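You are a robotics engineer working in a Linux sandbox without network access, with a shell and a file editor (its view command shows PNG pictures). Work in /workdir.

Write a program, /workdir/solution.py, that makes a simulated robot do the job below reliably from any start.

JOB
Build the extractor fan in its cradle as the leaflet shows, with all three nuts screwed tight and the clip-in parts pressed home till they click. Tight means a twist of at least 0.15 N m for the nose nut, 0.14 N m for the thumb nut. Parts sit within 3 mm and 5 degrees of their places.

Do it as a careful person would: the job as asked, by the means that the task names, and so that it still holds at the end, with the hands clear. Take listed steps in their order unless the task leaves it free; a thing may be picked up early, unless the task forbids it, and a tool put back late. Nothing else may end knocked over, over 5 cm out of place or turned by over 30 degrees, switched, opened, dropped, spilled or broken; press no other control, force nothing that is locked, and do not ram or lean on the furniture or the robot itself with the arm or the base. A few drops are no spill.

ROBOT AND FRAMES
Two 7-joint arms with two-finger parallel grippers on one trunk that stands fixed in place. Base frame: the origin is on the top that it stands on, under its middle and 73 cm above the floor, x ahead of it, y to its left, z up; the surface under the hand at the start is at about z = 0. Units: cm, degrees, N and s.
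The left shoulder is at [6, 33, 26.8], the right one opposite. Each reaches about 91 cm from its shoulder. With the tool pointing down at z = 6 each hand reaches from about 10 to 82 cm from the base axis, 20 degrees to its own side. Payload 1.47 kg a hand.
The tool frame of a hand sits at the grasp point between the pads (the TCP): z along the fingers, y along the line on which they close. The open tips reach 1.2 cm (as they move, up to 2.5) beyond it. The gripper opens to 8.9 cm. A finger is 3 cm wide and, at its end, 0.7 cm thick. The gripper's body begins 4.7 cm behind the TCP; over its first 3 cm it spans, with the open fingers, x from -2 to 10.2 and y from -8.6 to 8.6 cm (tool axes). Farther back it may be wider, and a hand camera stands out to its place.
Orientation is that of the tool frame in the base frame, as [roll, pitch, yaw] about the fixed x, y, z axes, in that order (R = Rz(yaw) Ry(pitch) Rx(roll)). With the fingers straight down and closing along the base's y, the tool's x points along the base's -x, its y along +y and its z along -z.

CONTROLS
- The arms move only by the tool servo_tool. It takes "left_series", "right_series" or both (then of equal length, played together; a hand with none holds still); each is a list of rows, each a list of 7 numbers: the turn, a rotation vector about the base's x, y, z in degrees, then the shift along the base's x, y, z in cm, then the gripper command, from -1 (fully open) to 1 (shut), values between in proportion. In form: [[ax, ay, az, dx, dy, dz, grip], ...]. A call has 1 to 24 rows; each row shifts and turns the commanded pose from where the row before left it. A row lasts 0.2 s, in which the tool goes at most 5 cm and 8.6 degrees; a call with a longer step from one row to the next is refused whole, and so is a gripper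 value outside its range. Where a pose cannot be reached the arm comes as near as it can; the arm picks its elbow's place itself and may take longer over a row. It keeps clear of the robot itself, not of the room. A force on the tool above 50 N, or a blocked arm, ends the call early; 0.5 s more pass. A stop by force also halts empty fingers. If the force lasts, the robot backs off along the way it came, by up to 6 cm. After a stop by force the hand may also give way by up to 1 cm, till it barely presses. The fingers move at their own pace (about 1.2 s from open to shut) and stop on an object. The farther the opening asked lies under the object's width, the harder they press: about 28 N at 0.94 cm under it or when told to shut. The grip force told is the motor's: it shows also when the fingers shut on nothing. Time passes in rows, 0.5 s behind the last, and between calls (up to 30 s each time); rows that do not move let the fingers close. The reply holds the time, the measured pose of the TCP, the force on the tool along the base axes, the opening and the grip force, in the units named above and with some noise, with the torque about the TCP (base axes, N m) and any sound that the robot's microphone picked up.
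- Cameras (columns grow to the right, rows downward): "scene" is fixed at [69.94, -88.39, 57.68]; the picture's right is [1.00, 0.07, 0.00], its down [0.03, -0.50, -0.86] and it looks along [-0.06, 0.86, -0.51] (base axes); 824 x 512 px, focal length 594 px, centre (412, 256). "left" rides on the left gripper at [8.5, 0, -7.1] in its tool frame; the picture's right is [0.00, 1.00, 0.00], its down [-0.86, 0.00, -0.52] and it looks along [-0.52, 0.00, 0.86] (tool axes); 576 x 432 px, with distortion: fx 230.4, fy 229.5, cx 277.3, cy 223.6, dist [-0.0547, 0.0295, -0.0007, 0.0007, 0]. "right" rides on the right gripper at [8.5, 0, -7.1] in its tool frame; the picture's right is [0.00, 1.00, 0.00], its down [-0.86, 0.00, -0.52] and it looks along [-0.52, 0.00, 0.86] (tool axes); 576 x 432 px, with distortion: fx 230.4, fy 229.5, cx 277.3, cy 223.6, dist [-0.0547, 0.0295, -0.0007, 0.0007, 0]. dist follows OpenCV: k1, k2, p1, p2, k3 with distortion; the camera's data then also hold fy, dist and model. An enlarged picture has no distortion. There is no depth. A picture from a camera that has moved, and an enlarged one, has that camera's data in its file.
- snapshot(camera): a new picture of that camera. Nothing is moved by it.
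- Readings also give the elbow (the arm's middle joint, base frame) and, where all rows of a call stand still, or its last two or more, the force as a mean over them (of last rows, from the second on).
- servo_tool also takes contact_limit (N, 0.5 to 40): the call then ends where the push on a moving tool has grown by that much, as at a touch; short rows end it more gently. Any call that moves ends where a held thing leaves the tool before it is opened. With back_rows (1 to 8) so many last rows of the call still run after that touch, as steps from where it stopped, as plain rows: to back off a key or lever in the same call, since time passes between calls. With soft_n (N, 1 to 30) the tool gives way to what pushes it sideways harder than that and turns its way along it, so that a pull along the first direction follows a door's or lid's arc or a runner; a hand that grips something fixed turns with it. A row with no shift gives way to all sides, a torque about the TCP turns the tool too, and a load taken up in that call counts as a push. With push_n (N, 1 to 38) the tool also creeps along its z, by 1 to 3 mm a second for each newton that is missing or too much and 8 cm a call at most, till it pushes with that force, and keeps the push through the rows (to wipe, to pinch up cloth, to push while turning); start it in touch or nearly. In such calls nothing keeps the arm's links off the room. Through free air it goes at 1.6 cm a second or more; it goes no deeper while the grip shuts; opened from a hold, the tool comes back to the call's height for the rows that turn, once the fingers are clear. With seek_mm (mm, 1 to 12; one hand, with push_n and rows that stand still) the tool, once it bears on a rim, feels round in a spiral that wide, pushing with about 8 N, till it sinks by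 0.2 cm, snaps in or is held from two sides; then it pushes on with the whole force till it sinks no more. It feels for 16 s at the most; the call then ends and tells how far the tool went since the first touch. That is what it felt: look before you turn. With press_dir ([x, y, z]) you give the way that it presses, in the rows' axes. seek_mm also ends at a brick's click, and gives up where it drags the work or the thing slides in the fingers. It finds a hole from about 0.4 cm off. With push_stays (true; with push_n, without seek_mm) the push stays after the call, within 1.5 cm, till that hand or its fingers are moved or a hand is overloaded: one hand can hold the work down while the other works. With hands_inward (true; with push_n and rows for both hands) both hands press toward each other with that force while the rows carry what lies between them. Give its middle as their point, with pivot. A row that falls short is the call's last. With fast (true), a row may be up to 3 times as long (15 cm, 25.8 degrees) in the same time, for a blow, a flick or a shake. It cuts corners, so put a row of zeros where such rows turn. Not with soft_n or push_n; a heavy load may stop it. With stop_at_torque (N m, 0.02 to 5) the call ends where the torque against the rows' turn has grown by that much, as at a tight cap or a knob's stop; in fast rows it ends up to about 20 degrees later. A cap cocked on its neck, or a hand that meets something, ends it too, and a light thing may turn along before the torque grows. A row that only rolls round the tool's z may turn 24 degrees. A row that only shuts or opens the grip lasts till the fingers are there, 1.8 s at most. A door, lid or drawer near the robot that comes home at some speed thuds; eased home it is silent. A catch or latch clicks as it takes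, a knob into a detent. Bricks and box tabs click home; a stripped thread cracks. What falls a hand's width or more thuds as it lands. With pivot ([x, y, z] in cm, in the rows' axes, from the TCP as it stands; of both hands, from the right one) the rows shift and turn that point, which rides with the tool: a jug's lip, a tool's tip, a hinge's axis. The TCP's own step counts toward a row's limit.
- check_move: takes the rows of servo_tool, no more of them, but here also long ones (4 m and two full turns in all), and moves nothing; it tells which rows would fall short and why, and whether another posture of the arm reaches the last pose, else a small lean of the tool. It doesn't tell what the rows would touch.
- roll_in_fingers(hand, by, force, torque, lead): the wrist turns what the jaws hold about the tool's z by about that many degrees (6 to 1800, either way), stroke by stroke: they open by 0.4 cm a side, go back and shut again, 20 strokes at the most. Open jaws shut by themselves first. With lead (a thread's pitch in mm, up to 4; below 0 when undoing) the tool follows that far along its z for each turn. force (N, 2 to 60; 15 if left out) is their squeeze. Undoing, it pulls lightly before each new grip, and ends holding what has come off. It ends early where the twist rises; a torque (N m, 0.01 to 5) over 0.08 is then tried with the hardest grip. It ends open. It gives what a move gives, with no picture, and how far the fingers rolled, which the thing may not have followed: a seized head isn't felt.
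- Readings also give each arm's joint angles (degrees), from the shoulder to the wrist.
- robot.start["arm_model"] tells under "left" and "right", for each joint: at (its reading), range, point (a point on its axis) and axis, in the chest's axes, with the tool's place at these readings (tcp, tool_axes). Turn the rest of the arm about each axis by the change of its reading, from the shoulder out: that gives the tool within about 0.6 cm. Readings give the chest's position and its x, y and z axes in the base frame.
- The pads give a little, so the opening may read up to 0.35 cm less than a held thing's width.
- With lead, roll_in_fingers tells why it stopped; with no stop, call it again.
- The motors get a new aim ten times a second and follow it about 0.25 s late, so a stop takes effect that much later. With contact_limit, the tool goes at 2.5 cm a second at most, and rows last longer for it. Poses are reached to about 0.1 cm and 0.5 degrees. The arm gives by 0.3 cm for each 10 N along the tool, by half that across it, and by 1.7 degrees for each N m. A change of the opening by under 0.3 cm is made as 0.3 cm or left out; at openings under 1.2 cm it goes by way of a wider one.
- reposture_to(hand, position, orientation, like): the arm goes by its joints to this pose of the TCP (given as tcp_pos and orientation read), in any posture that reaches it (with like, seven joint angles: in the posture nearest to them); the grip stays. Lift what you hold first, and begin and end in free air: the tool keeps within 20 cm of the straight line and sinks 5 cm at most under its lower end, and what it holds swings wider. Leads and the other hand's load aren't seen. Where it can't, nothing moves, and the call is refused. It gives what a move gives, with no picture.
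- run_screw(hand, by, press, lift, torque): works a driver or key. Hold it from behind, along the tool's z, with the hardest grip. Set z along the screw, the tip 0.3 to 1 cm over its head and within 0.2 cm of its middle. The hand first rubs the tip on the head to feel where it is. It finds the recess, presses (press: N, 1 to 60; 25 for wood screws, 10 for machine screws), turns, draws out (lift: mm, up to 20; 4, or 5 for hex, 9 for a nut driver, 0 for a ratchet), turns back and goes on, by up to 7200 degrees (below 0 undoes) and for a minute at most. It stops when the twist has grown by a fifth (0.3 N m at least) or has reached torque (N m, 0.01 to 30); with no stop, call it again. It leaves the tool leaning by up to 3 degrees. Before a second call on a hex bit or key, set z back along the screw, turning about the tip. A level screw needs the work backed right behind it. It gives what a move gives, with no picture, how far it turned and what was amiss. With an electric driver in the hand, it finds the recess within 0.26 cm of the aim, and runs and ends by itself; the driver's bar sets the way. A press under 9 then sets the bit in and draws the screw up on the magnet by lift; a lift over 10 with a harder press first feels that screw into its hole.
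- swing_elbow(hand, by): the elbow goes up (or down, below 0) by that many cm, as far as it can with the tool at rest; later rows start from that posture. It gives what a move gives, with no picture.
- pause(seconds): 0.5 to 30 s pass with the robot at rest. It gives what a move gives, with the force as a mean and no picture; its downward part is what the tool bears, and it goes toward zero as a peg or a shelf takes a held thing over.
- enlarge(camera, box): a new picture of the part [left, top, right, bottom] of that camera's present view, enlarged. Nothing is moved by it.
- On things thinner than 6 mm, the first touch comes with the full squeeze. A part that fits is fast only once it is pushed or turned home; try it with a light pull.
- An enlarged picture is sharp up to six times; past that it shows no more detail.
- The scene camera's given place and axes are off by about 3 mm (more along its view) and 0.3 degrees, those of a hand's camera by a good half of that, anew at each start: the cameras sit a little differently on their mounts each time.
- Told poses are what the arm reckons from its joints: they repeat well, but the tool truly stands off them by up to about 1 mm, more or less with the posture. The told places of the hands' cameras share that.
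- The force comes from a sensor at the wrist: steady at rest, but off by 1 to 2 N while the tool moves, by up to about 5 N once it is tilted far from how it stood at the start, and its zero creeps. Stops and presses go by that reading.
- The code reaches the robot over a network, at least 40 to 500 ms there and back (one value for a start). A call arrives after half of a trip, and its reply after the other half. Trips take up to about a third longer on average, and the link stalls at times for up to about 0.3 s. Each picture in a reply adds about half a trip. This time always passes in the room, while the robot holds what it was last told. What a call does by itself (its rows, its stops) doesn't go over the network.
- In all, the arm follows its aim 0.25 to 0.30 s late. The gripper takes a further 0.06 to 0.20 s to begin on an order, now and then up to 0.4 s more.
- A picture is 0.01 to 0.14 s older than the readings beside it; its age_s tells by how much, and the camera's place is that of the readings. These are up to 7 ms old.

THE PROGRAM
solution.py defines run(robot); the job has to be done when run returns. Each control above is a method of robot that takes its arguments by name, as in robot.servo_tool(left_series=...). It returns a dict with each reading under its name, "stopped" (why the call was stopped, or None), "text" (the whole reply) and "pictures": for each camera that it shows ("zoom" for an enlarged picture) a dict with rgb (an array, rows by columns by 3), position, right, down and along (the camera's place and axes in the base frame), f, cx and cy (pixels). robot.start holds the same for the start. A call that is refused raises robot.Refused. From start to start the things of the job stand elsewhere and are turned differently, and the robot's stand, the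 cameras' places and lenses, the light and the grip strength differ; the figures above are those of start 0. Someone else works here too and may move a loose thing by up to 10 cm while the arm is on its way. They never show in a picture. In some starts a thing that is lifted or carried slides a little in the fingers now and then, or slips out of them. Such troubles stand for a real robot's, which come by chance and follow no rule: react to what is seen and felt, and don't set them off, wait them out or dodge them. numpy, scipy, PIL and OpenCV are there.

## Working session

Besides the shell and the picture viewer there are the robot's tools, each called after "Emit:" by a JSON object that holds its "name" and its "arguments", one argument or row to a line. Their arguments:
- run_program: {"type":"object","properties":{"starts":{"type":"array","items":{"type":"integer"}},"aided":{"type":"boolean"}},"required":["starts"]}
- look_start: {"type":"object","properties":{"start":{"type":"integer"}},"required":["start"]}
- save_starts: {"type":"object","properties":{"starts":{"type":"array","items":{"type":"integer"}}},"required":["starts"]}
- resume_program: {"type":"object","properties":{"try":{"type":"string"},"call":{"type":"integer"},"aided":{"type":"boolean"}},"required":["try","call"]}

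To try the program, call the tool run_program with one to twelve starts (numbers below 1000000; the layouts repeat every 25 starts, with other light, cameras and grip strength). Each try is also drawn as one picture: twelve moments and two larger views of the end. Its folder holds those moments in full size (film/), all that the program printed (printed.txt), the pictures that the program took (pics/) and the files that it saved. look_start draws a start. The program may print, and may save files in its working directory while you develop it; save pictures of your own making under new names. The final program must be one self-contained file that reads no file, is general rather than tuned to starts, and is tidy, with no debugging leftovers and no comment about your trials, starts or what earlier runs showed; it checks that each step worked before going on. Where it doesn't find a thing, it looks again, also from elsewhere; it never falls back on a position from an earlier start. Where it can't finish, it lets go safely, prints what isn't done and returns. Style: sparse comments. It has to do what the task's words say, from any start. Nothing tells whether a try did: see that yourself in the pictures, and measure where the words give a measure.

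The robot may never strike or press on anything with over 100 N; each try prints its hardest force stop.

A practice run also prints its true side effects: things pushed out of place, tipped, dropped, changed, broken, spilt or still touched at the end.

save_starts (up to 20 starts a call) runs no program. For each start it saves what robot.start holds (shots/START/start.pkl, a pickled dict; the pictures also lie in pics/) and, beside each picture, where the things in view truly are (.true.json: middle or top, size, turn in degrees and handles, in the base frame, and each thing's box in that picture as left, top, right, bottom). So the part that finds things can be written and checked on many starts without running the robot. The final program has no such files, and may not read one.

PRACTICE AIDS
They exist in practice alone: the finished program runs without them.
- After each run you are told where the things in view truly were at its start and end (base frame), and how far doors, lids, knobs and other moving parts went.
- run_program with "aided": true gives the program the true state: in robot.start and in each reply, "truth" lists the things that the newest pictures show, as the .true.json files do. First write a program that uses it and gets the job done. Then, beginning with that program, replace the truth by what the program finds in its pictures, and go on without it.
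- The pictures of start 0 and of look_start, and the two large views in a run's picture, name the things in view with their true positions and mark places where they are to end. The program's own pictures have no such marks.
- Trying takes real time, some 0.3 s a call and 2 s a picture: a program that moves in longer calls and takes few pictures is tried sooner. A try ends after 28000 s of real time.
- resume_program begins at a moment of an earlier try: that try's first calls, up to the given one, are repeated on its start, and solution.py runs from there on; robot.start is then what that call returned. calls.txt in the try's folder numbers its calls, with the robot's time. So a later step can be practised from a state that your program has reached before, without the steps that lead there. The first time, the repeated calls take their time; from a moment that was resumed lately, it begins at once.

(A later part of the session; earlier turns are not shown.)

```bash
cd /workdir && cat src/f_job.py
```

```text
# ---------------------------------------------------------------- getting about and looking

def square(middle, hx, hy):
    return middle + CORNERS[::2] * [hx, hy, 0]


class Worker:
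    def __init__(self, robot):
        self.link, self.bench = Link(robot), Bench()
        self.arms = [Arm(self.link, side) for side in ('left', 'right')]
        self.care = {}

    def other(self, arm):
        return next(other for other in self.arms if other is not arm)

    def arms_for(self, point):
        return sorted(self.arms, key=lambda arm: length(point - arm.shoulder))

    def hand(self, arm):
        """The hand with what it holds, in the tool's frame."""
        blocks = fingers(arm.gap) + PALM
        return blocks + arm.held.kind.body.at(arm.grasp.hold.inv()) if arm.held else blocks

    def reachable(self, arm, pose, height):
        """The pose raised to a height, and drawn toward the shoulder as far as that needs."""
        inward = unit((arm.shoulder - pose.p) * [1, 1, 0])
        raised = (pose.shifted(max(height - pose.p[2], 0) * Z + k * inward) for k in range(0, 14, 2))
        return next((p for p in raised if arm.solve(p) is not None), None)

    def travel(self, arm, goal):
        """From free air to free air, as low as the way allows."""
        if goal is None or arm.solve(goal) is None:
            raise Trouble(f'the {arm.side} arm does not reach that far')
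        obstacles, hand, now = self.bench.obstacles(arm.held) + ARM_BASES, self.hand(arm), arm.pose

        def room(poses):
            return min(hand.at(pose).clearance(obstacles, 3.0) for pose in poses)

        def line(a, b):
            return [a.nudged(a.step_to(b) * k) for k in np.linspace(0, 1, 8)]
        joints, enough = arm.read('joint angles'), min(2.5, room([now, goal])) * 0.7 - 0.05
        change = np.abs(joints - arm.solve(goal))
        if length(goal.p - now.p) < 15 and change.max() < 35 and change[2] < 12 and room(line(now, goal)) >= enough:
            arrived = arm.move(goal, **self.care)
        else:
            for height in (0, 12, 16, 20, 24, 28, 33, 38):
                rise = height - now.p[2]
                a = now if rise <= 0 else self.reachable(arm, now, height) or now.shifted(rise * Z)
                b = goal if goal.p[2] > height - 0.5 else self.reachable(arm, goal, height) or goal
                first = joints if a is now or arm.solve(a) is None else arm.solve(a)
                if room(arm.forward(q)[0] for q in np.linspace(first, arm.solve(b), 20)) > 2.5:
                    break
            over = self.reachable(arm, goal, goal.p[2] + 3.5) or goal
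            arrived = ((a is now or arm.move(a, **self.care)) and arm.swing(b, arm.solve(b))
                       and (over.p[2] > b.p[2] - 0.1 or arm.move(over, 2.5, **self.care))
                       and (b is goal or arm.move(goal, contact_limit=15)))
        if not arrived or length(arm.pose.p - goal.p) > 1:
            if 'held thing' not in str(self.link.reply['stopped']):
                # The room is not as believed, so the arms feel their way from here on.
                self.care = {'contact_limit': 15}
                arm.shift(4 * Z, **self.care)
            raise Trouble(f'the {arm.side} arm was stopped on its way')

    def park(self, arm):
        rest = Pose([34, 50 * arm.sign, 34], turn(Z, 130 * arm.sign) @ DOWN)
        if length(arm.pose.p - rest.p) > 3:
            self.travel(arm, rest)

    def go(self, arm, goal):
        self.park(self.other(arm))
        self.travel(arm, goal)

    def view_from(self, eye, points, margin):
        target = np.atleast_2d(points).mean(0)
        obstacles = self.bench.obstacles() + ARM_BASES
        for spin, nearer in product((0, 30, -30, 60, -60), (0, 0.15, 0.3)):
            for arm in self.arms_for(target):
                place = target + turn(Z, spin) @ (eye - target)
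                for pose in arm.viewpoints(target, place + nearer * (arm.shoulder - place) * [1, 1, 0]):
                    q = arm.solve(pose)
                    if q is not None and (self.hand(arm).at(pose) + arm.forearm(q)).clearance(obstacles, 3) > 2.5:
                        self.go(arm, pose)
                        return arm.look(points, margin)
        raise Trouble('no place to look from')

    def find_station(self):
        """Finds the housing, and sets each hand's camera and reckoning by it."""
        bench, first = self.bench, [View(self.link.robot.start['pictures'][arm.side]) for arm in self.arms]
        pose, match = (None, 0) if bench.housing.pose else bench.find_housing(first)
        for arm, yaw in product(self.arms, (90, 180)):
            if match < 0.5:
                above = Pose([45, 12 * arm.sign, 36], turn(Z, yaw * arm.sign) @ DOWN)
                arm.swing(above, arm.solve(above))
                picture = self.link.call('snapshot', camera=arm.side)['pictures'][arm.side]
                pose, match = bench.find_housing([View(picture)])
        if match < 0.5:
            raise Trouble('the housing is not to be seen')
        bench.housing.pose, bench.mat.pose = pose, pose * MAT_UNDER_HOUSING
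        found = []
        for arm in self.arms:
            views, arm.skew = [], Pose()
            for yaw, lean, distance in ((45, 0, 30), (110, 0, 19.5), (160, 15, 30), (270, -10, 30)):
                R = turn(Z, arm.sign * yaw) @ turn(Y, lean) @ DOWN
                eye = pose([-2.5, 0, 0]) - distance * R @ turn(Y, -20) @ Z
                self.go(arm, self.reachable(arm, Pose(eye - R @ arm.mount.p, R), 0))
                views.append(arm.look(pose(square(-2.5 * X, 10.5, 8))))
            seen, arm.skew = fit_camera(pose, views, Blocks())
            if fit(HOUSING.shape, seen, views, [0.08], belief(0.01, 0.01))[1] < 0.6:
                raise Trouble('the pictures of the housing disagree')
            found.append(seen)
        pose = found[0].nudged(found[0].step_to(found[1]) / 2)
        bench.housing.pose = Pose(pose.p, turn(Z, pose.yaw))
        bench.mat.pose = bench.housing.pose * MAT_UNDER_HOUSING
        for arm, seen in zip(self.arms, found):
            arm.offset = pose.p - seen.p

    def scan(self, middle, turned=0):
        """Two pictures of a patch of the bench, from different sides."""
        ways = [turn(Z, turned) @ [k * 10, k * 4, 0] + 35 * Z for k in (1, -1)]
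        return [self.view_from(middle + way, square(middle, 12.5, 17), margin=0) for way in ways]

    def cells(self):
        patches = (-13, -31), (10, -31), (10, 0), (-13, 0), (-13, 31), (10, 31)
        return [self.bench.mat.pose([x, y, 0]) for x, y in patches]
```

```bash
cd /workdir && cat src/h_hand.py
```

```text
# ---------------------------------------------------------------- finding, taking and putting down

class Handler(Worker):
    def __init__(self, robot):
        super().__init__(robot)
        self.planner = None

    def side_views(self, middle, radius, way, margin=1):
        eyes = [middle + (1 + radius / 10) * (16 * Z + 12 * turn(Z, yaw) @ way) for yaw in (20, 200)]
        return [self.view_from(eye, middle + CORNERS * radius * [1, 1, 0.5], margin) for eye in eyes]

    def locate(self, views, on_fan=False):
        """Checks the loose parts that these pictures cover, and looks in them for those that are missing."""
        bench = self.bench
        loose = [thing for thing in bench.things if thing.loose]
        for thing in loose:
            if thing.pose and (near := nearest(views, thing.middle)):
                if bench.refit(thing, thing.pose, near)[1] < 0.45:
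                    thing.forget()
        for thing in loose:
            if thing.score < thing.enough:
                pose, score = bench.search(thing, views, on_fan)
                if 0.3 < score < thing.enough:
                    with suppress(Trouble):
                        close = self.side_views(pose(thing.kind.middle), thing.kind.radius + 2, Y)
                        pose, score = bench.search(thing, close, on_fan)
                if score > max(thing.least_score, thing.score):
                    thing.pose, thing.score = pose, score
                note('found', thing.kind.name, 'on fan' * on_fan, round(score, 2), pose and show(pose))  # dev

    def survey(self, turned=0):
        views = [view for cell in self.cells() for view in self.scan(cell, turned)]
        if not turned:
            self.bench.find_clutter(views)
            for arm in self.arms:
                arm.mind(self.bench.clutter)
        self.locate(views)

    def find_missing(self):
        """Looks where missing parts were last seen, then on the fan and all over the bench, and from other sides."""
        def missing(most=1):
            return [thing for thing in self.bench.things if thing.score < min(thing.enough, most)]
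        for thing in missing():
            if thing.last_seen is not None and thing in missing():
                mat = self.bench.mat.pose
                self.locate(self.scan(mat(np.clip(mat.local(thing.last_seen), [-13, -36, 0], [13, 36, 0])), 60))
        for turned, most in ((0, 1), (90, 0.55)):
            if any(thing.last_seen is not None for thing in missing(most)):
                views = self.side_views(self.bench.housing.pose([-2.5, 0, 2]), 9, turn(Z, turned) @ [0, 0.6, 0], 4)
                self.locate(views, on_fan=True)
            if missing(most):
                self.survey(turned)
        for thing in self.bench.things:
            if thing.pose and thing.score < 1:
                # A find counts as vain until the jaws have had the part.
                thing.score, thing.vain_finds = 1, thing.vain_finds + [thing.middle]

    def confirm(self, thing, views):
        """Brings a loose part's pose up to date from new pictures; tells whether it lay as believed."""
        if not any(view.shows(thing.pose(thing.kind.core), self.bench.bodies(thing)).any() for view in views):
            note('  hidden')  # dev
            return True
        pose, match = self.bench.refit(thing, thing.pose, views)
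        note('  confirm', thing.kind.name, round(match, 2), round(self.bench.credible(thing, pose, views), 2), show(pose), np.round(thing.pose.step_to(pose)[:3], 2))  # dev
        score = max(match, self.bench.least_match(thing, pose, views)) * self.bench.credible(thing, pose, views) ** 0.5
        if score < (0.66 if thing.kind in LARGE else 0.45):
            thing.forget()
            raise Trouble(f'the {thing.kind.name} is not where it was')
        if thing.views and not thing.flat:
            both, better = self.bench.refit(thing, thing.pose, thing.views + views, (0.2, 0.12, 0.08))
            pose = both if better > 0.6 else pose
        if thing.kind in (HOOD, COVER, FRAME, LENS) and not thing.top_known:
            other, better = self.bench.refit(thing, flipped(thing.kind, pose), views)
            note('  flipped', round(better, 2))  # dev
            pose = other if better > match + (0.1 if thing.last_seen is None else 0.03) else pose
            thing.top_known = abs(better - match) > 0.1
        same = length(pose(thing.kind.middle) - thing.middle) < 0.5 and angle(pose.R[2], thing.pose.R[2]) < 8
        thing.pose = pose
        if thing.kind in MARKED:
            end = sum(marked_end(thing.kind, pose, view, self.bench.bodies(thing)) for view in views)
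            note('  top', end)  # dev
            if end < 0:
                thing.pose = flipped(thing.kind, pose)
            thing.top_known |= end != 0
            return same and end >= 0
        if thing.kind is SLAT and pose.R[2, 2] < -0.1 and not thing.top_known:
            thing.pose = flipped(SLAT, pose)
        return same

    def inspect(self, thing):
        """A closer look at a part that leans, or whose top is not yet known."""
        if thing.flat and (thing.top_known or thing.kind not in MARKED) or thing.views:
            return
        axis = thing.pose.R[:, 2]
        views = self.side_views(thing.middle, thing.kind.radius, unit(axis * [1, 1, 0]) if abs(axis[2]) < 0.7 else Y)
        self.confirm(thing, views)
        thing.views = views

    def check_grip(self, arm):
        if not arm.holds:
            raise Trouble(f'the {arm.held.kind.name} is not between the jaws')

    def take(self, arm, thing, grasp):
        """From just behind the grasp pose: closes in, shuts the jaws, and notes how the part then sits in them."""
        tool = thing.pose * grasp.hold
        arm.move(tool.shifted(-2.5 * tool.R[:, 2]), contact_limit=8)
        if not arm.move(tool, 0.5, contact_limit=5):
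            if length(arm.pose.p - tool.p) > 0.35:
                arm.shift(-4 * tool.R[:, 2])
                thing.forget()
                raise Trouble(f'the jaws met something on their way to the {thing.kind.name}')
            arm.shift(0.1 * Z)
        elif length(arm.pose.p - tool.p) > 0.12:
            arm.move(tool, contact_limit=5)
        arm.set_gap(0)
        hold, y = thing.pose.inv() * arm.pose, grasp.hold.R[:, 1]
        hold = hold.nudged(np.r_[y * (y @ (grasp.hold.p - hold.p)), np.cross(hold.R[:, 1], y)])
        width = arm.gap + 0.1 if grasp.skew and 0.6 < arm.gap < grasp.width else grasp.width
        arm.held, arm.grasp, thing.views = thing, Grasp(hold, width, grasp.slack), []
        note('  took', thing.kind.name, arm.side, round(arm.gap, 2), round(grasp.width, 2))  # dev
        self.check_grip(arm)

    def pick(self, arm, thing, grasp):
        # A grasp that comes to nothing is not tried again.
        self.planner.failed.append(thing.pose * grasp.hold)
        arm.set_gap(grasp.opening)
        self.go(arm, self.planner.hover(arm, thing.pose * grasp.hold))
        if not self.confirm(thing, [arm.look(thing.body.corners, 1.0)]):
            return False
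        self.take(arm, thing, grasp)
        self.planner.failed, thing.vain_finds = [], []
        hand, others = self.hand(arm), self.bench.bodies(thing)
        lengthwise = [way for way in np.outer([1, -1], thing.pose.R[:, 1]) if thing.kind in LONG and way[2] > 0.3]
        way = max([Z, -arm.pose.R[:, 2], *lengthwise], key=lambda way: min(
            hand.at(arm.pose.shifted(k * way)).clearance(others, 0.1) for k in (1, 2.5, 4)))
        arm.shift(4 * way, 1.0, contact_limit=12)
        self.check_grip(arm)
        return True

    def check_hold(self, arm, view):
        """Fits the held part in a picture of its own hand: as it was taken, or as having slid down in the jaws."""
        self.check_grip(arm)
        thing, tool = arm.held, arm.pose
        shape, believed, axes = thing.kind.shape, tool * arm.grasp.hold.inv(), tool.R.T
        lever = tool([0, 0, 1.8]) - believed.p
        start = slide(shape, believed, [view], 0.25, plane=axes[:2] * [[1], [0.6]])
        firm = belief([0.01 if thing.kind is SLAT else 0.15, 0.1, 0.01], [0.5, 0.5, 0.7], tool.R, lever)
        pose, match = fit(shape, start, [view], (0.15, 0.1, 0.06), firm, anchor=believed)
        slid, slack = [], belief([0.02, 0.1, 0.5], [1.5, 5, 1], tool.R, lever)
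        for spin in np.outer([0, -0.15, 0.15, -0.35, 0.35] if match < 0.6 else [0], axes[1]):
            start = believed.nudged(np.r_[np.cross(lever, spin) - 0.5 * Z, spin])
            start = slide(shape, start, [view], 0.9, plane=np.array([0.15 * axes[1], Z]))
            slid.append(fit(shape, start, [view], (0.3, 0.2, 0.15, 0.1, 0.06), slack))
        other, better = best(slid)
        step = believed.step_to(other)
        note('  hold', round(match, 2), held_step(believed, pose, tool), '| slid', round(better, 2), held_step(believed, other, tool))  # dev
        if better > match + 0.08 and (abs(step[2]) > 0.25 or np.degrees(length(step[3:])) * thing.kind.radius > 8):
            pose, match = other, better
        keep(view, 'hold', thing.kind, pose)  # dev
        if match > 0.35:
            arm.grasp.hold = pose.inv() * tool
        thing.pose = arm.carried

    def let_go(self, arm, slack):
        thing = arm.held
        thing.pose = arm.carried
        arm.set_gap(arm.grasp.width + 2 * slack)
        arm.held = None
        arm.withdraw(self.planner.hover(arm, arm.pose) or arm.pose.shifted(-4 * arm.pose.R[:, 2]))
        return thing

    def put_down(self, arm, place):
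        thing, planned, taken = arm.held, place * arm.grasp.hold, self.planner.taken
        # The spot stays barred if the part cannot be put down there.
        self.planner.taken = taken + thing.kind.body.at(place)
        self.go(arm, self.reachable(arm, planned, planned.p[2] + 3) or planned)
        self.check_hold(arm, arm.look(arm.carried(thing.kind.body.corners)))
        tool = place * arm.grasp.hold
        if arm.solve(tool) is None or PALM.at(tool).clearance(self.bench.obstacles(thing)) < 0.2:
            tool = planned
        if not arm.move(tool.shifted(0.6 * Z), contact_limit=5) and arm.pose.p[2] > tool.p[2] + 1:
            arm.shift(5 * Z)
            raise Trouble('the spot is not bare')
        arm.move(tool.shifted(-0.6 * Z), 0.15, contact_limit=3)
        note('  down', np.round(arm.pose.p - tool.p, 2))  # dev
        if length(arm.pose.p - tool.p) > 1.5:
            raise Trouble(f'the {thing.kind.name} has not come down on the mat')
        self.planner.taken = taken
        self.let_go(arm, 0.6)
        thing.pose = self.bench.levelled(thing.kind, thing.pose, 35) or thing.pose
        self.confirm(thing, [arm.look(thing.body.corners, 1.0)])

    def put_down_anyhow(self, arm):
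        thing = arm.held
        thing.pose = arm.carried
        for side in (Z, rest_side(thing.kind, thing.pose.R[2])):
            for place in self.planner.places(arm, thing, arm.grasp, side):
                return self.put_down(arm, place)
        upright = turn(Z, 150 * arm.sign) @ DOWN @ arm.grasp.hold.R.T
        for spot in self.planner.spots(thing):
            return self.put_down(arm, self.bench.lowered(thing.kind, centred(thing.kind, spot, upright)))
        raise Trouble(f'there is no room to put the {thing.kind.name} down')

    def shift_part(self, thing, arm, grasp, place):
        if self.pick(arm, thing, grasp):
            self.put_down(arm, place)

    def shove(self, thing, arm, tool, shift):
        back = -4 * tool.R[:, 2]
        arm.set_gap(0)
        self.go(arm, tool.shifted(back))
        if arm.move(tool, 0.5, contact_limit=5):
            arm.shift(shift, 0.5, contact_limit=8)
            note('  shoved', np.round(arm.pose.p - tool.p, 1), 'of', np.round(shift, 1))  # dev
            thing.pose = thing.pose.shifted(arm.pose.p - tool.p)
            arm.shift(-0.5 * unit(shift))
        arm.shift(back, contact_limit=8)
```

```bash
cd /workdir && cat src/d_bench.py
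```

```text
# ---------------------------------------------------------------- what lies where

class Thing:
    def __init__(self, kind):
        self.kind, self.pose, self.last_seen = kind, None, None
        self.loose, self.top_known, self.views = kind in KIT, False, []
        self.least_score = 0.62 if kind in LARGE else 0.47
        self.score, self.vain_finds = 0, []

    @property
    def body(self):
        return self.kind.body.at(self.pose)

    @property
    def middle(self):
        return self.pose(self.kind.middle)

    @property
    def flat(self):
        up = np.abs(self.pose.R[2])
        return up.max() > 0.997 or self.kind.round and up[2] < 0.07

    @property
    def enough(self):
        """The score from which a find needs no further look."""
        return 0.62 if self.last_seen is None and self.kind not in LARGE else 0.72

    def forget(self):
        self.last_seen = self.middle if self.pose else self.last_seen
        self.pose, self.top_known, self.views, self.score = None, False, [], 0


def nearest(views, point):
    return sorted((view for view in views if view.shows(point)), key=lambda view: length(view.cam.p - point))[:3]


class Bench:
    CELL = 0.25
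    MAP = np.stack(np.meshgrid(np.arange(16, 80, CELL), np.arange(-64, 50, CELL), 0.0, indexing='ij'), -1)[:, :, 0]

    def __init__(self):
        self.housing, self.mat = Thing(HOUSING), Thing(MAT)
        self.things = [Thing(kind) for kind in KIT]
        self.clutter = Blocks()

    def bodies(self, *without):
        known = [t.body for t in [self.housing] + self.things if t.pose and t not in without]
        return sum(known, CRADLE.at(self.housing.pose) if self.housing.pose else Blocks())

    def base(self, seat):
        return next((t for t in self.things if t.kind is seat.base), self.housing)

    def seats(self, kind):
        return [self.base(seat).pose * seat.pose for seat in SEATS if seat.kind is kind and not self.base(seat).loose]

    def around(self, thing, pose):
        others = self.bodies(thing)
        return others[others.distance(pose(thing.kind.middle)) < thing.kind.radius + 12]

    def obstacles(self, *without):
        table = Blocks.spanning((-50, 150, -150, 150, -50, self.mat.pose.p[2] - MAT_HEIGHT))
        return self.bodies(*without) + self.clutter + self.mat.body + table

    def known_edges(self, view, *without):
        """Points on the edges that this view shows of everything known."""
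        shapes = [(t.kind.shape, t.pose) for t in [self.housing, self.mat] + self.things if t.pose and t not in without]
        points = np.concatenate([pose(shape.seen_from(pose.local(view.cam.p))[0])
                                 for shape, pose in shapes + [(CRADLE_SHAPE, self.housing.pose)]])
        return points[view.shows(points, self.bodies(*without).grown(-0.15))]

    def off_mat(self, points):
        """How far points lie beyond the mat's edges, along its x and y; below 0 within."""
        return np.abs(self.mat.pose.local(points))[..., :2] - MAT.body.half[0, :2]

    def ground(self, points, margin=0.0):
        return self.mat.pose.p[2] - MAT_HEIGHT * (self.off_mat(points).max(-1) > margin)

    def lowered(self, kind, pose):
        points = kind.shape.underside(pose)
        return pose.shifted((self.ground(points) - points[:, 2]).max() * Z)

    def levelled(self, kind, pose, lean=20):
        """The nearest pose that lies flat on the mat or the table, if this one nearly does."""
        up, middle = pose.R[2], pose(kind.middle)
        face = np.round(up / np.abs(up).max() * 0.51) if kind.spin or abs(up[2]) > 0.7 else unit(up * [1, 1, 0])
        flat = centred(kind, middle, turn(unit(np.cross(pose.R @ face, Z)), angle(up, face)) @ pose.R)
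        drop = self.ground(middle, 0.3) - kind.shape.underside(flat)[:, 2].min()
        return flat.shifted(drop * Z) if abs(drop) < 0.6 and angle(up, face) < lean else None

    def refit(self, thing, pose, views, reaches=(0.5, 0.3, 0.2, 0.12, 0.08)):
        """Fits a loose thing, as lying flat where the pictures allow that."""
        kind, others = thing.kind, self.around(thing, pose)
        lying, leaning = belief([1, 1, 0.03], [0.1, 0.1, 20]), belief([1, 1, 0.3], [10, 10, 20])
        if kind in LONG and abs(pose.R[2, 1]) < 0.8:
            prior = lying if np.abs(pose.R[2]).max() > 0.99 else leaning
            pose, _ = best(fit(kind.shape, pose.shifted(k * pose.R[:, 1]), views, (0.5, 0.3, 0.15), prior, others)
                           for k in (0, -0.9, 0.9, -1.8, 1.8))
        free, match = fit(kind.shape, pose, views, reaches, leaning, others)
        flat, flat_match = best(fit(kind.shape, flat, views, reaches, lying, others)
                                for flat in (self.levelled(kind, pose), self.levelled(kind, free)) if flat)
        if flat:
            propped = (np.abs(self.off_mat(flat(kind.middle)).max()) < kind.radius
                       or kind.body.at(flat).clearance(others) < 0.1)
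            if flat_match > (0.92 if propped else 0.75) * match:
                return flat, flat_match
        return free, match

    def tone_map(self, tone, views, height, known):
        points = self.MAP + np.asarray(height)[..., None] * Z
        total, count = np.zeros((2,) + points.shape[:2], np.float32)
        for view in views:
            seen = view.unexplained(points, known)
            if seen.any():
                part = np.ix_(seen.any(1), seen.any(0))
                total[part] += view.tone(tone, points[part]) * seen[part]
                count += seen
        return (total + 0.003) / (count + 0.01)

    def outlines(self, tones, body, yaws, margin=3):
        """How well the body's outline from above, at the best of these turns, fits a patch at each place of the map."""
        n = int(length(body.corners[:, :2]).max() / self.CELL) + margin + 2
        grid = np.stack(np.meshgrid(*[np.arange(-n, n + 1) * self.CELL] * 2, -20.0, indexing='ij'), -1)[:, :, 0]
        scores = []
        for yaw in yaws:
            inside = body.around(yaw).hide(1e5 * Z, grid).astype(np.float32)
            ring = cv2.dilate(inside, np.ones((2 * margin + 1,) * 2)) - inside
            scores.append(cv2.filter2D(tones, -1, inside / inside.sum() - ring / ring.sum()))
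        return np.max(scores, 0), yaws[np.argmax(scores, 0)]

    def candidates(self, kind, tone, rest, views, known, floor, most, where=True):
        """Places and turns at which the kind, lying so on the floor, fits a patch of the tone."""
        body = kind.body.at(centred(kind, 0 * Z, rest))
        rise = -body.corners[:, 2].min()
        level = floor + rise + (body[:1].corners[:, 2].max() if kind.radius > 6.2 else 0.3 * min(rise, 1.5))
        tones = self.tone_map(tone, views, level, known)
        period = (kind.spin or 1) if abs(rest[2, 2]) > 0.5 else 180 if kind in MARKED + LONG else 360
        yaws = np.arange(0, period, np.clip(40 / kind.radius, 5, 22.5))
        score, yaw = self.outlines(tones, body, yaws)
        score *= where
        for _ in range(most):
            i = np.unravel_index(score.argmax(), score.shape)
            if score[i] < 0.15:
                return
            yield self.MAP[i] + (floor + rise + 0 * score)[i] * Z, yaw[i], yaws
            score[length(self.MAP - self.MAP[i]) < min(kind.radius, 2.5)] = 0

    def find_clutter(self, views):
        """The leaflet, a board that leans back from the front of its foot, and the cloth beside it."""
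        table, known = self.mat.pose.p[2] - MAT_HEIGHT, self.bodies()
        near = self.mat.pose.local(self.MAP)[..., 0] < -MAT.body.half[0, 0] - 0.5
        foot = Blocks.spanning((-6, 0, -21, 21, 0, 1))
        score, yaw = self.outlines(self.tone_map('grey', views, table, known) * near, foot, np.arange(-16, 17.0), 4)
        i = np.unravel_index(score.argmax(), score.shape)
        board = Blocks.spanning((-1, 0, -21.3, 21.3, 0, 30.3), (-10, 0, -21.3, 21.3, 0, 20))
        self.clutter = board.at(Pose(self.MAP[i] + table * Z, turn(Z, yaw[i])) * Pose([-0.3, 0, 0.4], turn(Y, -30)))
        cloth = ((self.tone_map('yellow', views, table + 1, known) > 0.45) & near).astype(np.uint8)
        for operation, size in ((cv2.MORPH_CLOSE, 3), (cv2.MORPH_OPEN, 13)):
            cloth = cv2.morphologyEx(cloth, operation, np.ones((size, size)))
        x, y, _ = self.MAP[cloth > 0].T
        for row in np.unique(x // 2):
            band = y[x // 2 == row]
            self.clutter += Blocks.spanning((2 * row, 2 * row + 2, band.min(), band.max(), table, table + 4.5))

    def find_housing(self, views):
        results, prior = [], belief([2, 2, 0.05], [0.3, 0.3, 5])
        for middle, yaw, _ in self.candidates(HOUSING, 'white', UPRIGHT, views, Blocks(), PLATE_HEIGHT - 5.8, 4):
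            for back in (0, 180):
                pose = slide(HOUSING.shape, centred(HOUSING, middle, turn(Z, yaw + back)), views, 2.5)
                results.append(fit(HOUSING.shape, pose, views, (0.8, 0.6, 0.4, 0.3), prior))
        return best(results)

    def guesses(self, kind, rest, middle, yaw, yaws):
        """Poses to start a fit from: flat, and leaning where the mat's edge is near or the fan lies under it."""
        if kind.radius > 8 or kind is SLAT:
            yaws = [yaw, yaw + 90] if kind is FRAME else [yaw]
        poses = [centred(kind, middle, turn(Z, a) @ rest) for a in yaws]
        beyond = self.off_mat(middle)
        if middle[2] > PLATE_HEIGHT:
            poses += [centred(kind, middle, turn(Z, a) @ turn(axis, lean) @ rest)
                      for a, axis, lean in product(yaws, (X, Y), (25, -25))]
        elif -1 < beyond.max() < kind.radius:
            side = beyond.argmax()
            out = self.mat.pose.R[:, side] * np.sign(self.mat.pose.local(middle)[side])
            leans = (12,) if kind.spin % 90 or kind.radius > 6 else (15, 30, 45)
            for pose in list(poses):
                own = [way for way in np.r_[pose.R.T, -pose.R.T] if 0.6 < way @ out < 0.97 and 0 < kind.spin]
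                poses += [self.lowered(kind, centred(kind, middle, turn(np.cross(Z, way), lean) @ pose.R))
                          for way in [out] + own for lean in leans]
        return poses

    def propped(self, kind, pose):
        """The pose with one side or another raised, as on a neighbour."""
        return [self.lowered(kind, centred(kind, pose(kind.middle), turn(unit(np.cross(Z, way)), lean) @ pose.R))
                for way in np.r_[pose.R.T, -pose.R.T] if abs(way[2]) < 0.7 for lean in (12, 24, 36, 50)]

    def likeliest(self, thing, poses, views, reach):
        kind, others = thing.kind, self.around(thing, poses[0])
        poses = [slide(kind.shape, pose, views, reach, others) for pose in poses]
        for reaches, keep in (((0.4, 0.3), 6), ((0.3, 0.2), 2)):
            fits = [fit(kind.shape, pose, views, reaches, belief([1, 1, 0.2], [5, 5, 15]), others) for pose in poses]
            poses = [pose for pose, _ in sorted(fits, key=lambda f: -f[1])[:keep]]
        return best(self.refit(thing, pose, views, (0.3, 0.2, 0.15, 0.1)) for pose in poses)

    def least_match(self, thing, pose, views):
        """The match in the worst of these pictures, which may disagree by a few millimetres."""
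        shape, others, prior = thing.kind.shape, self.around(thing, pose), belief([0.1, 0.1, 0.01], 0.1)
        return min((fit(shape, slide(shape, pose, [view], 0.45, others), [view], (0.15, 0.08), prior, others)[1]
                    for view in views), default=0)

    def credible(self, thing, pose, views):
        """From 0 to 1: whether the thing shows its own colour at this pose, and stands clear of the others."""
        kind, board, points = thing.kind, self.clutter[:2], pose(thing.kind.core)
        others = self.around(thing, pose) + board
        solid = self.bodies(thing, *[t for t in self.things if t.kind is IMPELLER])
        tone = kind.tone + ' chrome' * (kind in (MOTOR, *LARGE))
        if kind in LONG and abs(pose.R[2, 1]) > 0.7:
            tone += ' dark'
        tones = np.concatenate([view.tone(tone, points)[view.shows(points, others)] for view in views] + [[0]])
        clear = (board if kind in (HOOD, COVER, *MARKED) else solid + board).distance(points).min() > 0
        clear &= (points[:, 2] > self.ground(points, -0.4) - 0.3).all()
        like_cloth = tone == 'yellow' and self.clutter.distance(points).min(initial=9) < 1.5
        return min(1, 0.25 + 1.3 * tones.mean()) * clear * (1 - 0.25 * like_cloth)

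    def sightings(self, thing, views, on_fan):
        """Where the thing may lie: (rest, middle, likeliest yaw, all yaws)."""
        kind, tone = thing.kind, thing.kind.tone
        floors, over, known = [self.ground(self.MAP)], True, self.bodies(thing) + self.clutter[:1]
        if on_fan:
            over = (np.abs(self.housing.pose.local(self.MAP)[..., :2] + [2.5, 0]) < [12, 9.5]).all(-1)
            tall = any(t.kind in (COVER, FRAME) and not t.loose for t in self.things)
            floors = [PLATE_HEIGHT + rise for rise in ((4.3, 0.1) if tall else (0.1,))]
            known = sum((t.body for t in self.things if t.pose and t.kind is kind), Blocks())
            tone = 'glitter' if kind is THUMB_NUT else tone
        for floor, rest in product(floors, kind.rests):
            yield from ((rest, *place) for place in self.candidates(kind, tone, rest, views, known, floor, 3, over))

    def trials(self, thing, views, on_fan):
        """Sets of poses to fit from, each with its rest and how far off it may be."""
        kind, middles = thing.kind, [self.housing.pose([-2.5, 0, 2])] if on_fan else []
        if not (on_fan and kind in LARGE):
            for rest, middle, yaw, yaws in self.sightings(thing, views, on_fan):
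                middles.append(middle)
                yield self.guesses(kind, rest, middle, yaw, yaws), rest, min(kind.radius / 2, 2)
        if on_fan:
            for place in self.seats(kind):
                yield [place.shifted(rise * Z) for rise in (0, 0.5, 1)], UPRIGHT, 0.6
        if kind in LARGE and thing.last_seen is not None and middles and (near := nearest(views, middles[0])):
            for rest in kind.rests[:{FRAME: 1, COVER: 2}.get(kind)]:
                poses = sweep(kind, rest, near, middles[0] + 2 * Z, self.bodies(thing))
                if rest is ON_SIDE:
                    poses += [p.shifted(p.R[:, 1] / p.R[2, 1] * (self.lowered(kind, p).p - p.p)[2]) for p in poses]
                yield poses, rest, 0.6

    def improved(self, thing, pose, match, views):
        """Turns a middling fit this way and that for as long as it gets better."""
        while 0.4 < match < 0.78:
            middle = pose(thing.kind.middle)
            turned = [centred(thing.kind, middle, turn(axis, 12) @ pose.R) for axis in np.r_[EYE, -EYE]]
            if thing.kind is SLAT:
                turned += [centred(SLAT, middle + rise * Z, pose.R @ turn(Y, roll))
                           for roll, rise in product(range(0, 180, 30), (0, -0.9, 0.9))]
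            other, better = self.likeliest(thing, turned, views, 0.6)
            if better < match + 0.02:
                break
            pose, match = other, better
        return pose, match

    def plausible(self, thing, pose, views, on_fan, lost):
        """From 0 to 1: whether a find is in view, has something under it, and has edges of its own."""
        kind, factor = thing.kind, self.credible(thing, pose, views)
        if kind in LARGE:
            shown = [view.shows(pose(kind.core), self.around(thing, pose)).mean() for view in views]
            factor *= min(1, 1.5 * max(shown, default=0))
        elif on_fan:
            afloat = kind.body.at(pose.shifted(-0.6 * Z)).clearance(self.bodies(thing) + self.mat.body) > 0
            factor *= 0.5 if afloat or len(views) < 2 else 1
        if lost and views and all(length(pose.p - place.p) > 1.4 for place in self.seats(kind)):
            borrowed = [view.at(view.known, pose(kind.shape.seen_from(pose.local(view.cam.p))[0])) for view in views]
            factor *= min(1, 1.35 - np.mean([edges.mean() for edges in borrowed]))
        return factor

    def search(self, thing, views, on_fan=False):
        """The pose in which the pictures show this thing best, with a score from 0 to 1."""
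        kind, results, moved = thing.kind, [], thing.last_seen is not None
        lost = on_fan or moved and kind in LARGE
        if lost:
            for view in views:
                view.mark_known(self.known_edges(view, thing))
        for poses, rest, reach in self.trials(thing, views, on_fan):
            near = nearest(views, poses[0](kind.middle))
            pose, match = self.likeliest(thing, poses, near, reach)
            if 0.25 < match < 0.6 and moved and not lost:
                pose, match = best([(pose, match), self.likeliest(thing, self.propped(kind, pose), near, reach)])
            pose, match = self.improved(thing, pose, match, near)
            score = max(match, self.least_match(thing, pose, near)) * self.plausible(thing, pose, near, on_fan, lost)
            if rest is not kind.rests[0] and kind is not SLAT:
                score *= 0.95 if moved else 0.88
            in_vain = sum(length(pose(kind.middle) - middle) < 0.7 for middle in thing.vain_finds)
            results.append((pose, score - max(score - thing.least_score, 0) * (1 - 0.65 ** in_vain)))
            note('   ', kind.name, round(match, 2), round(results[-1][1], 2), show(pose), level=2)  # dev
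            if results[-1][1] > 0.8:
                break
        return best(results)
```

```bash
cd /workdir && cat src/i_build.py
```

```text
# ---------------------------------------------------------------- putting together

def persist(step, tries):
    """Runs a step till it gets through without trouble."""
    for _ in range(tries - 1):
        try:
            return step()
        except Trouble:
            note('TROUBLE', sys.exc_info()[1])  # dev
            continue
    return step()


class Builder(Handler):
    def __init__(self, robot):
        super().__init__(robot)
        self.todo = list(SEATS)

    def sight_base(self, seat, views, pose=None, depth=0.1):
        """Where this hand sees the part that bears the seat."""
        base = self.bench.base(seat)
        seen, match = fit(base.kind.shape, pose or base.pose, views, (0.3, 0.2, 0.12, 0.08, 0.06),
                          belief([0.15, 0.15, depth], [0.15, 0.15, 0.4]), self.bench.bodies(base))
        note('  base', round(match, 2), np.round((seen * seat.pose).p - (base.pose * seat.pose).p, 2), np.round(np.degrees(base.pose.step_to(seen)[3:]), 2))  # dev
        keep(views[-1], 'base', base.kind, seen, self.bench.bodies(base))  # dev
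        return seen if match > 0.35 else pose or base.pose

    def insert(self, arm, seat, turned):
        """Brings the held part past the mouth of its seat, and gives its place as this hand sees it."""
        thing, base, offset = arm.held, self.bench.base(seat), seat.pose * turned

        def tool(height):
            return (seen * offset).shifted(height * Z) * arm.grasp.hold

        def height():
            return arm.pose.p[2] - tool(0).p[2]

        def inside():
            mouth = min(seat.entry, 1) - 0.14 if seat.fix == 'click' else seat.entry - 0.25
            return height() < mouth or self.link.clicks > clicks

        def close_up():
            points = np.r_[arm.carried(thing.kind.body.corners), (seen * offset)(thing.kind.body.corners)]
            return arm.look(points, 1.0)
        seen, clicks = base.pose, self.link.clicks
        self.go(arm, self.reachable(arm, tool(seat.clear + 1.5), 0) or tool(seat.clear + 0.5))
        view = close_up()
        self.check_hold(arm, view)
        wide = arm.look(base.body.corners)
        seen = self.sight_base(seat, [wide, view])
        if PALM.at(tool(0)).clearance(self.bench.obstacles(thing)) < 0.2 or arm.solve(tool(0)) is None or \
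                fingers(arm.gap).at(tool(0)).clearance(self.bench.bodies(thing)) < -0.15:
            raise Trouble(f'the {thing.kind.name} has slid too far in the jaws')
        arm.move(tool(seat.clear + 0.4), contact_limit=10)
        for attempt in range(5):
            if not arm.move(tool(seat.entry + 0.25), 0.5, contact_limit=6) and height() > seat.entry + 0.5:
                break
            arm.settle(tool(seat.entry + 0.25))
            arm.tare()
            arm.shift(-(seat.entry + 0.5) * Z, 0.15, contact_limit=4)
            note('  lowered', round(height(), 2), 'of', seat.entry, np.round((arm.pose.p - tool(0).p)[:2], 2), np.round(arm.force, 1), arm.read('wrist_torque'))  # dev
            self.check_grip(arm)
            touch = height()
            if not inside() and seat.fix == 'click':
                for force in (5, 11):
                    if not inside():
                        self.push(arm, force)
                    if not inside() and seat.kind in LONG:
                        self.wiggle(arm)
                arm.relax()
                note('  firmer', round(height(), 2), np.round((arm.pose.p - tool(0).p)[:2], 2), np.round(arm.force, 1))  # dev
            if not inside() and attempt:
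                arm.servo([STILL] * 2, push_n=10, seek_mm=1 + attempt)
                note('  sought', round(height(), 2), np.round((arm.pose.p - tool(0).p)[:2], 2), self.link.reply['stopped'])  # dev
            if inside():
                return seen * offset
            arm.shift(0.3 * Z)
            note('  lifted', round(height(), 2), np.round(arm.force, 1))  # dev
            if seat.fix == 'screw' and arm.force[2] < -2.5:
                # The thread has it already.
                arm.shift(-0.3 * Z)
                return seen * offset
            # A touch above the rim means that the part hangs lower in the jaws than believed.
            arm.grasp.hold = arm.grasp.hold.shifted(np.clip(touch - seat.entry, 0, 0.3) * Z)
            view = close_up()
            self.check_hold(arm, view)
            seen = self.sight_base(seat, [view], seen, 0.01)
        arm.move(tool(seat.clear + 1.5))
        if seat.fix == 'screw' and thing.last_seen is not None:
            # A nut looks much the same from both ends, and this one may have landed upside down.
            arm.grasp.hold = flipped(thing.kind, arm.carried).inv() * arm.pose
        raise Trouble(f'the {thing.kind.name} does not go in')

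    def push(self, arm, most):
        """From a touch, pushes down in stages till a click or this force, and makes good the arm's sideways give."""
        start, inward, clicks = arm.pose.p, unit((arm.shoulder - arm.pose.p) * [1, 1, 0]), self.link.clicks
        for _ in range(10):
            depth, slant = min(0.5, (most - arm.force[2]) / 16), np.clip(0.1 + arm.force[2] / 25, 0.1, 0.35)
            if depth < 0.1 or self.link.clicks > clicks:
                break
            arm.shift(depth * (slant * inward - Z) + (start - arm.pose.p + arm.force / 45) * [1, 1, 0], 0.15)
            note('   pushed', most, np.round(arm.pose.p, 2), np.round(arm.force, 1), arm.read('wrist_torque'))  # dev

    def wiggle(self, arm):
        """Works a long part to and fro under load, so that an end on the rim drops in."""
        moves = (np.r_[0, 0, 0, 0.15 * arm.pose.R[:, 0]], np.r_[0.6 * Z, 0, 0, 0])
        arm.servo([k * move for move in moves for k in (1, 1, 0, -1, -1, -1, -1, 0, 1, 1)])
        note('   wiggled', np.round(arm.pose.p, 2), np.round(arm.force, 1), arm.read('wrist_torque'))  # dev

    def press(self, arm, thing, along):
        """Presses a part home with the fingertips, that far along its y from its middle."""
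        gap = 2.0 if thing.kind is HOOD else 0.0
        spot = thing.middle + along * thing.pose.R[:, 1]
        tool = Pose([*spot[:2], thing.body.corners[:, 2].max() + tip_reach(gap)], arm.pose.R)
        arm.set_gap(gap)
        arm.move(tool.shifted(1.5 * Z), contact_limit=10)
        arm.tare()
        arm.move(tool.shifted(-0.3 * Z), 0.2, contact_limit=4)
        note('  pressing', np.round(arm.pose.p - tool.p, 2))  # dev
        # A part that is jammed high up would give way with a blow under the full force.
        self.push(arm, 46 if arm.pose.p[2] < tool.p[2] + 0.7 else 20)
        arm.relax()
        note('  relaxed', np.round(arm.pose.p, 2), np.round(arm.force, 1))  # dev
        arm.withdraw(tool.shifted(6 * Z))

    def screw(self, arm, place):
        """Runs a nut down in long strokes, then tightens it with the hardest grip."""
        height, lowest = arm.pose.p[2] - 0.05, (place * arm.grasp.hold).p[2]
        arm.shift(-0.1 * Z)
        for _ in range(22):
            rows = int((arm.sign * arm.read('joint angles')[6] + 120) // 20)
            free = arm.servo([[0, 0, -20, 0, 0, -PITCH / 18]] * rows, stop_at_torque=0.1)
            note('  stroke', rows, np.round(arm.carried.p - place.p, 2), arm.read('ft_force'), arm.read('wrist_torque'))  # dev
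            self.check_grip(arm)
            if free:
                height = max(height - rows * PITCH / 18, lowest - 0.05)
            else:
                reply = self.link.call('roll_in_fingers', hand=arm.side, by=180, force=15, torque=TIGHT,
                                       lead=10 * PITCH)
                note('  roll', np.round(arm.carried.p - place.p, 2), reply['stopped'])  # dev
                if 'torque asked' in (reply['stopped'] or ''):
                    return
            arm.set_gap(arm.grasp.width + 0.8)
            arm.servo([[0, 0, 24, 0, 0, 0]] * int((120 - arm.sign * arm.read('joint angles')[6]) // 24))
            arm.settle(Pose([*place.p[:2], height], turn(Z, Pose(R=arm.pose.R @ DOWN).yaw) @ DOWN))
            arm.set_gap(0)
        raise Trouble(f'the {arm.held.kind.name} does not get tight')

    def sight(self, arm, thing):
        """A fitted part's pose as a new picture shows it, and how well that matches."""
        view, others = arm.look(thing.body.corners, 1.0), self.bench.bodies(thing)
        shape, reaches = thing.kind.shape, (0.3, 0.2, 0.12, 0.08)
        starts = [thing.pose.nudged(np.r_[0, 0, 0, lean * arm.pose.R[:, 0]]) for lean in np.radians([0, 5, -5])]
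        pose, match = best(fit(shape, start, [view], reaches, belief([0.07, 0.07, 0.15], [6, 6, 3]), others, thing.pose)
                           for start in starts)
        if match < 0.7 and thing.kind.radius < 4:
            starts = [Pose(thing.pose.p + 0.45 * Z, turn(turn(Z, yaw) @ X, lean) @ thing.pose.R)
                      for yaw, lean in [(0, 0), *product(range(0, 360, 45), (15, 30))]]
            other, better = best(fit(shape, slide(shape, start, [view], 0.4, others), [view], reaches,
                                     belief([0.2, 0.2, 0.15], [10, 10, 3]), others) for start in starts)
            note('  leaning', round(match, 2), round(better, 2), show(other))  # dev
            pose, match = (other, better) if better > match + 0.2 else (pose, match)
        note('  verify', round(match, 2), np.round(pose.p - thing.pose.p, 2), np.round(np.degrees(thing.pose.step_to(pose)[3:]) @ arm.pose.R, 1), true_state(self.link.reply, thing))  # dev
        keep(view, 'verify', thing.kind, pose, others)  # dev
        return pose, match

    def verify(self, arm, thing, proud):
        """Checks that the part stands at its place, no more than that much too high."""
        pose, match = self.sight(arm, thing)
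        error = pose.p - thing.pose.p
        if match < 0.45:
            thing.forget()
        elif length(error[:2]) > 0.3 or error[2] > proud or pose.tilt > 12:
            thing.pose = pose
        else:
            return
        raise Trouble(f'the {thing.kind.name} does not sit in its place')

    def leans(self, arm, thing):
        pose, match = self.sight(arm, thing)
        return match > 0.5 and abs(np.degrees(turn_between(thing.pose.R, pose.R) @ arm.pose.R[:, 0])) > 3

    def regrip(self, arm, thing):
        """Shuts the jaws on a part in its seat once more, which sets it upright."""
        tool = thing.pose * arm.grasp.hold
        arm.set_gap(arm.grasp.width + 0.8)
        arm.move(tool.shifted(4 * Z))
        arm.tare()
        if not arm.move(tool, 0.5, contact_limit=5) and arm.pose.p[2] > tool.p[2] + 0.4:
            arm.withdraw(tool.shifted(6 * Z))
            return False
        arm.set_gap(0)
        arm.held = thing
        return True

    def clip(self, arm, seat, place, clicks):
        """Pushes a part home in the jaws, then with the fingertips, till it has clicked and stands upright."""
        def clicked():
            return self.link.clicks > clicks
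        thing = arm.held
        for attempt in range(3):
            if attempt and not clicked():
                arm.shift(0.35 * Z)
                arm.shift(-Z, 0.15, contact_limit=4)
            for force in (12, 20 if seat.kind in MARKED else 26):
                if not clicked():
                    self.push(arm, force)
                if not clicked() and seat.kind in LONG and force == 12:
                    self.wiggle(arm)
            # Opened under load, the jaws would lunge and drag the part along.
            arm.relax()
            note('  relaxed', np.round(arm.pose.p, 2), np.round(arm.force, 1))  # dev
            self.let_go(arm, 0.25).pose = place
            for along in {SLAT: [0], COVER: [0, 4, -4]}.get(seat.kind, [0, 0]):
                if not clicked():
                    self.verify(arm, thing, seat.entry)
                    self.press(arm, thing, along)
            if seat.kind is SLAT and not clicked():
                # A slat looks the same from both edges, but only one of them clips in.
                thing.pose, thing.top_known = flipped(SLAT, thing.pose), True
                break
            if clicked() and not self.leans(arm, thing) or attempt == 2 or not self.regrip(arm, thing):
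                break
        if not clicked():
            raise Trouble(f'the {thing.kind.name} has not clicked')

    def fasten(self, arm, seat, turned):
        thing, clicks = arm.held, self.link.clicks
        place = self.insert(arm, seat, turned)
        if seat.fix == 'click':
            self.clip(arm, seat, place, clicks)
        else:
            if seat.fix == 'screw':
                self.screw(arm, place)
            else:
                arm.move((place * arm.grasp.hold).shifted(-0.7 * Z), 0.15, contact_limit=8)
            self.let_go(arm, 0.25).pose = place
            self.verify(arm, thing, 0.25)
        thing.loose = False

    def mount(self, seat):
        for _ in range(10):
            things = [t for t in self.bench.things if t.kind is seat.kind and t.loose and t.pose]
            if not things:
                raise Trouble(f'the {seat.kind.name} is not to be seen')
            thing = min(things, key=lambda t: (t.middle[2] < PLATE_HEIGHT, not t.top_known, t.pose.tilt // 10,
                                               t.middle[0] * (-1 if seat.pose.p[0] > 6 else 1)))
            self.inspect(thing)
            move = self.planner.next_move(thing, seat)
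            if not move:
                if push := self.planner.shove(thing):
                    self.shove(thing, *push)
                self.planner.failed = []
                thing.forget()
                raise Trouble(f'no hand gets at the {seat.kind.name}')
            part, arm, grasp, place = move
            note(f"t={self.link.reply['time_s']:.0f}", part.kind.name, arm.side, 'slack', grasp.slack, 'lean', round(angle((part.pose * grasp.hold).R[:, 2], -Z)), '->', show(place) if isinstance(place, Pose) else place)  # dev
            if place is not None:
                self.shift_part(*move)
                continue
            turned = self.planner.seatings(arm, thing, seat, grasp)[0]
            if self.pick(arm, thing, grasp):
                return self.fasten(arm, seat, turned)
        raise Trouble(f'the {seat.kind.name} cannot be brought to its seat')

    def empty_hands(self):
        for arm in self.arms:
            if arm.held:
                arm.set_gap(0)
                if arm.holds:
                    self.put_down_anyhow(arm)
                else:
                    self.let_go(arm, 0.6).forget()

    def next_step(self):
        self.empty_hands()
        self.find_missing()
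        if self.todo[0].kind is COVER:
            self.clear_surroundings()
        self.mount(self.todo[0])
        self.todo.pop(0)

    def build(self):
        if self.planner: return self.build_on()  # dev
        persist(self.find_station, 3)
        self.planner = Planner(self.bench, self.arms)
        persist(self.survey, 3)
        self.build_on()  # dev
    def build_on(self):  # dev
        while self.todo:
            checkpoint(self)  # dev
            persist(self.next_step, 10)

    def clear_surroundings(self):
        """Moves aside what the fan would shield from the hands once it is taller."""
        for thing in self.bench.things:
            if thing.loose and thing.pose and thing.kind not in (COVER, FRAME) and self.planner.hemmed_in(thing):
                if move := self.planner.aside(thing, self.planner.taken):
                    self.shift_part(*move)

    def finish(self):
        for _ in range(3 if self.bench.mat.pose else 0):
            try:
                self.empty_hands()
                for arm in self.arms:
                    self.park(arm)
                return
            except Trouble as trouble:
                print(f'While letting go: {trouble}.')


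def run(robot):
    builder = Builder(robot)
    builder = resumed(builder)  # dev
    try:
        builder.build()
    except Trouble as trouble:
        print(f'Stopped: {trouble}. Not fitted:', ', '.join(seat.kind.name for seat in builder.todo))
    finally:
        builder.finish()
```

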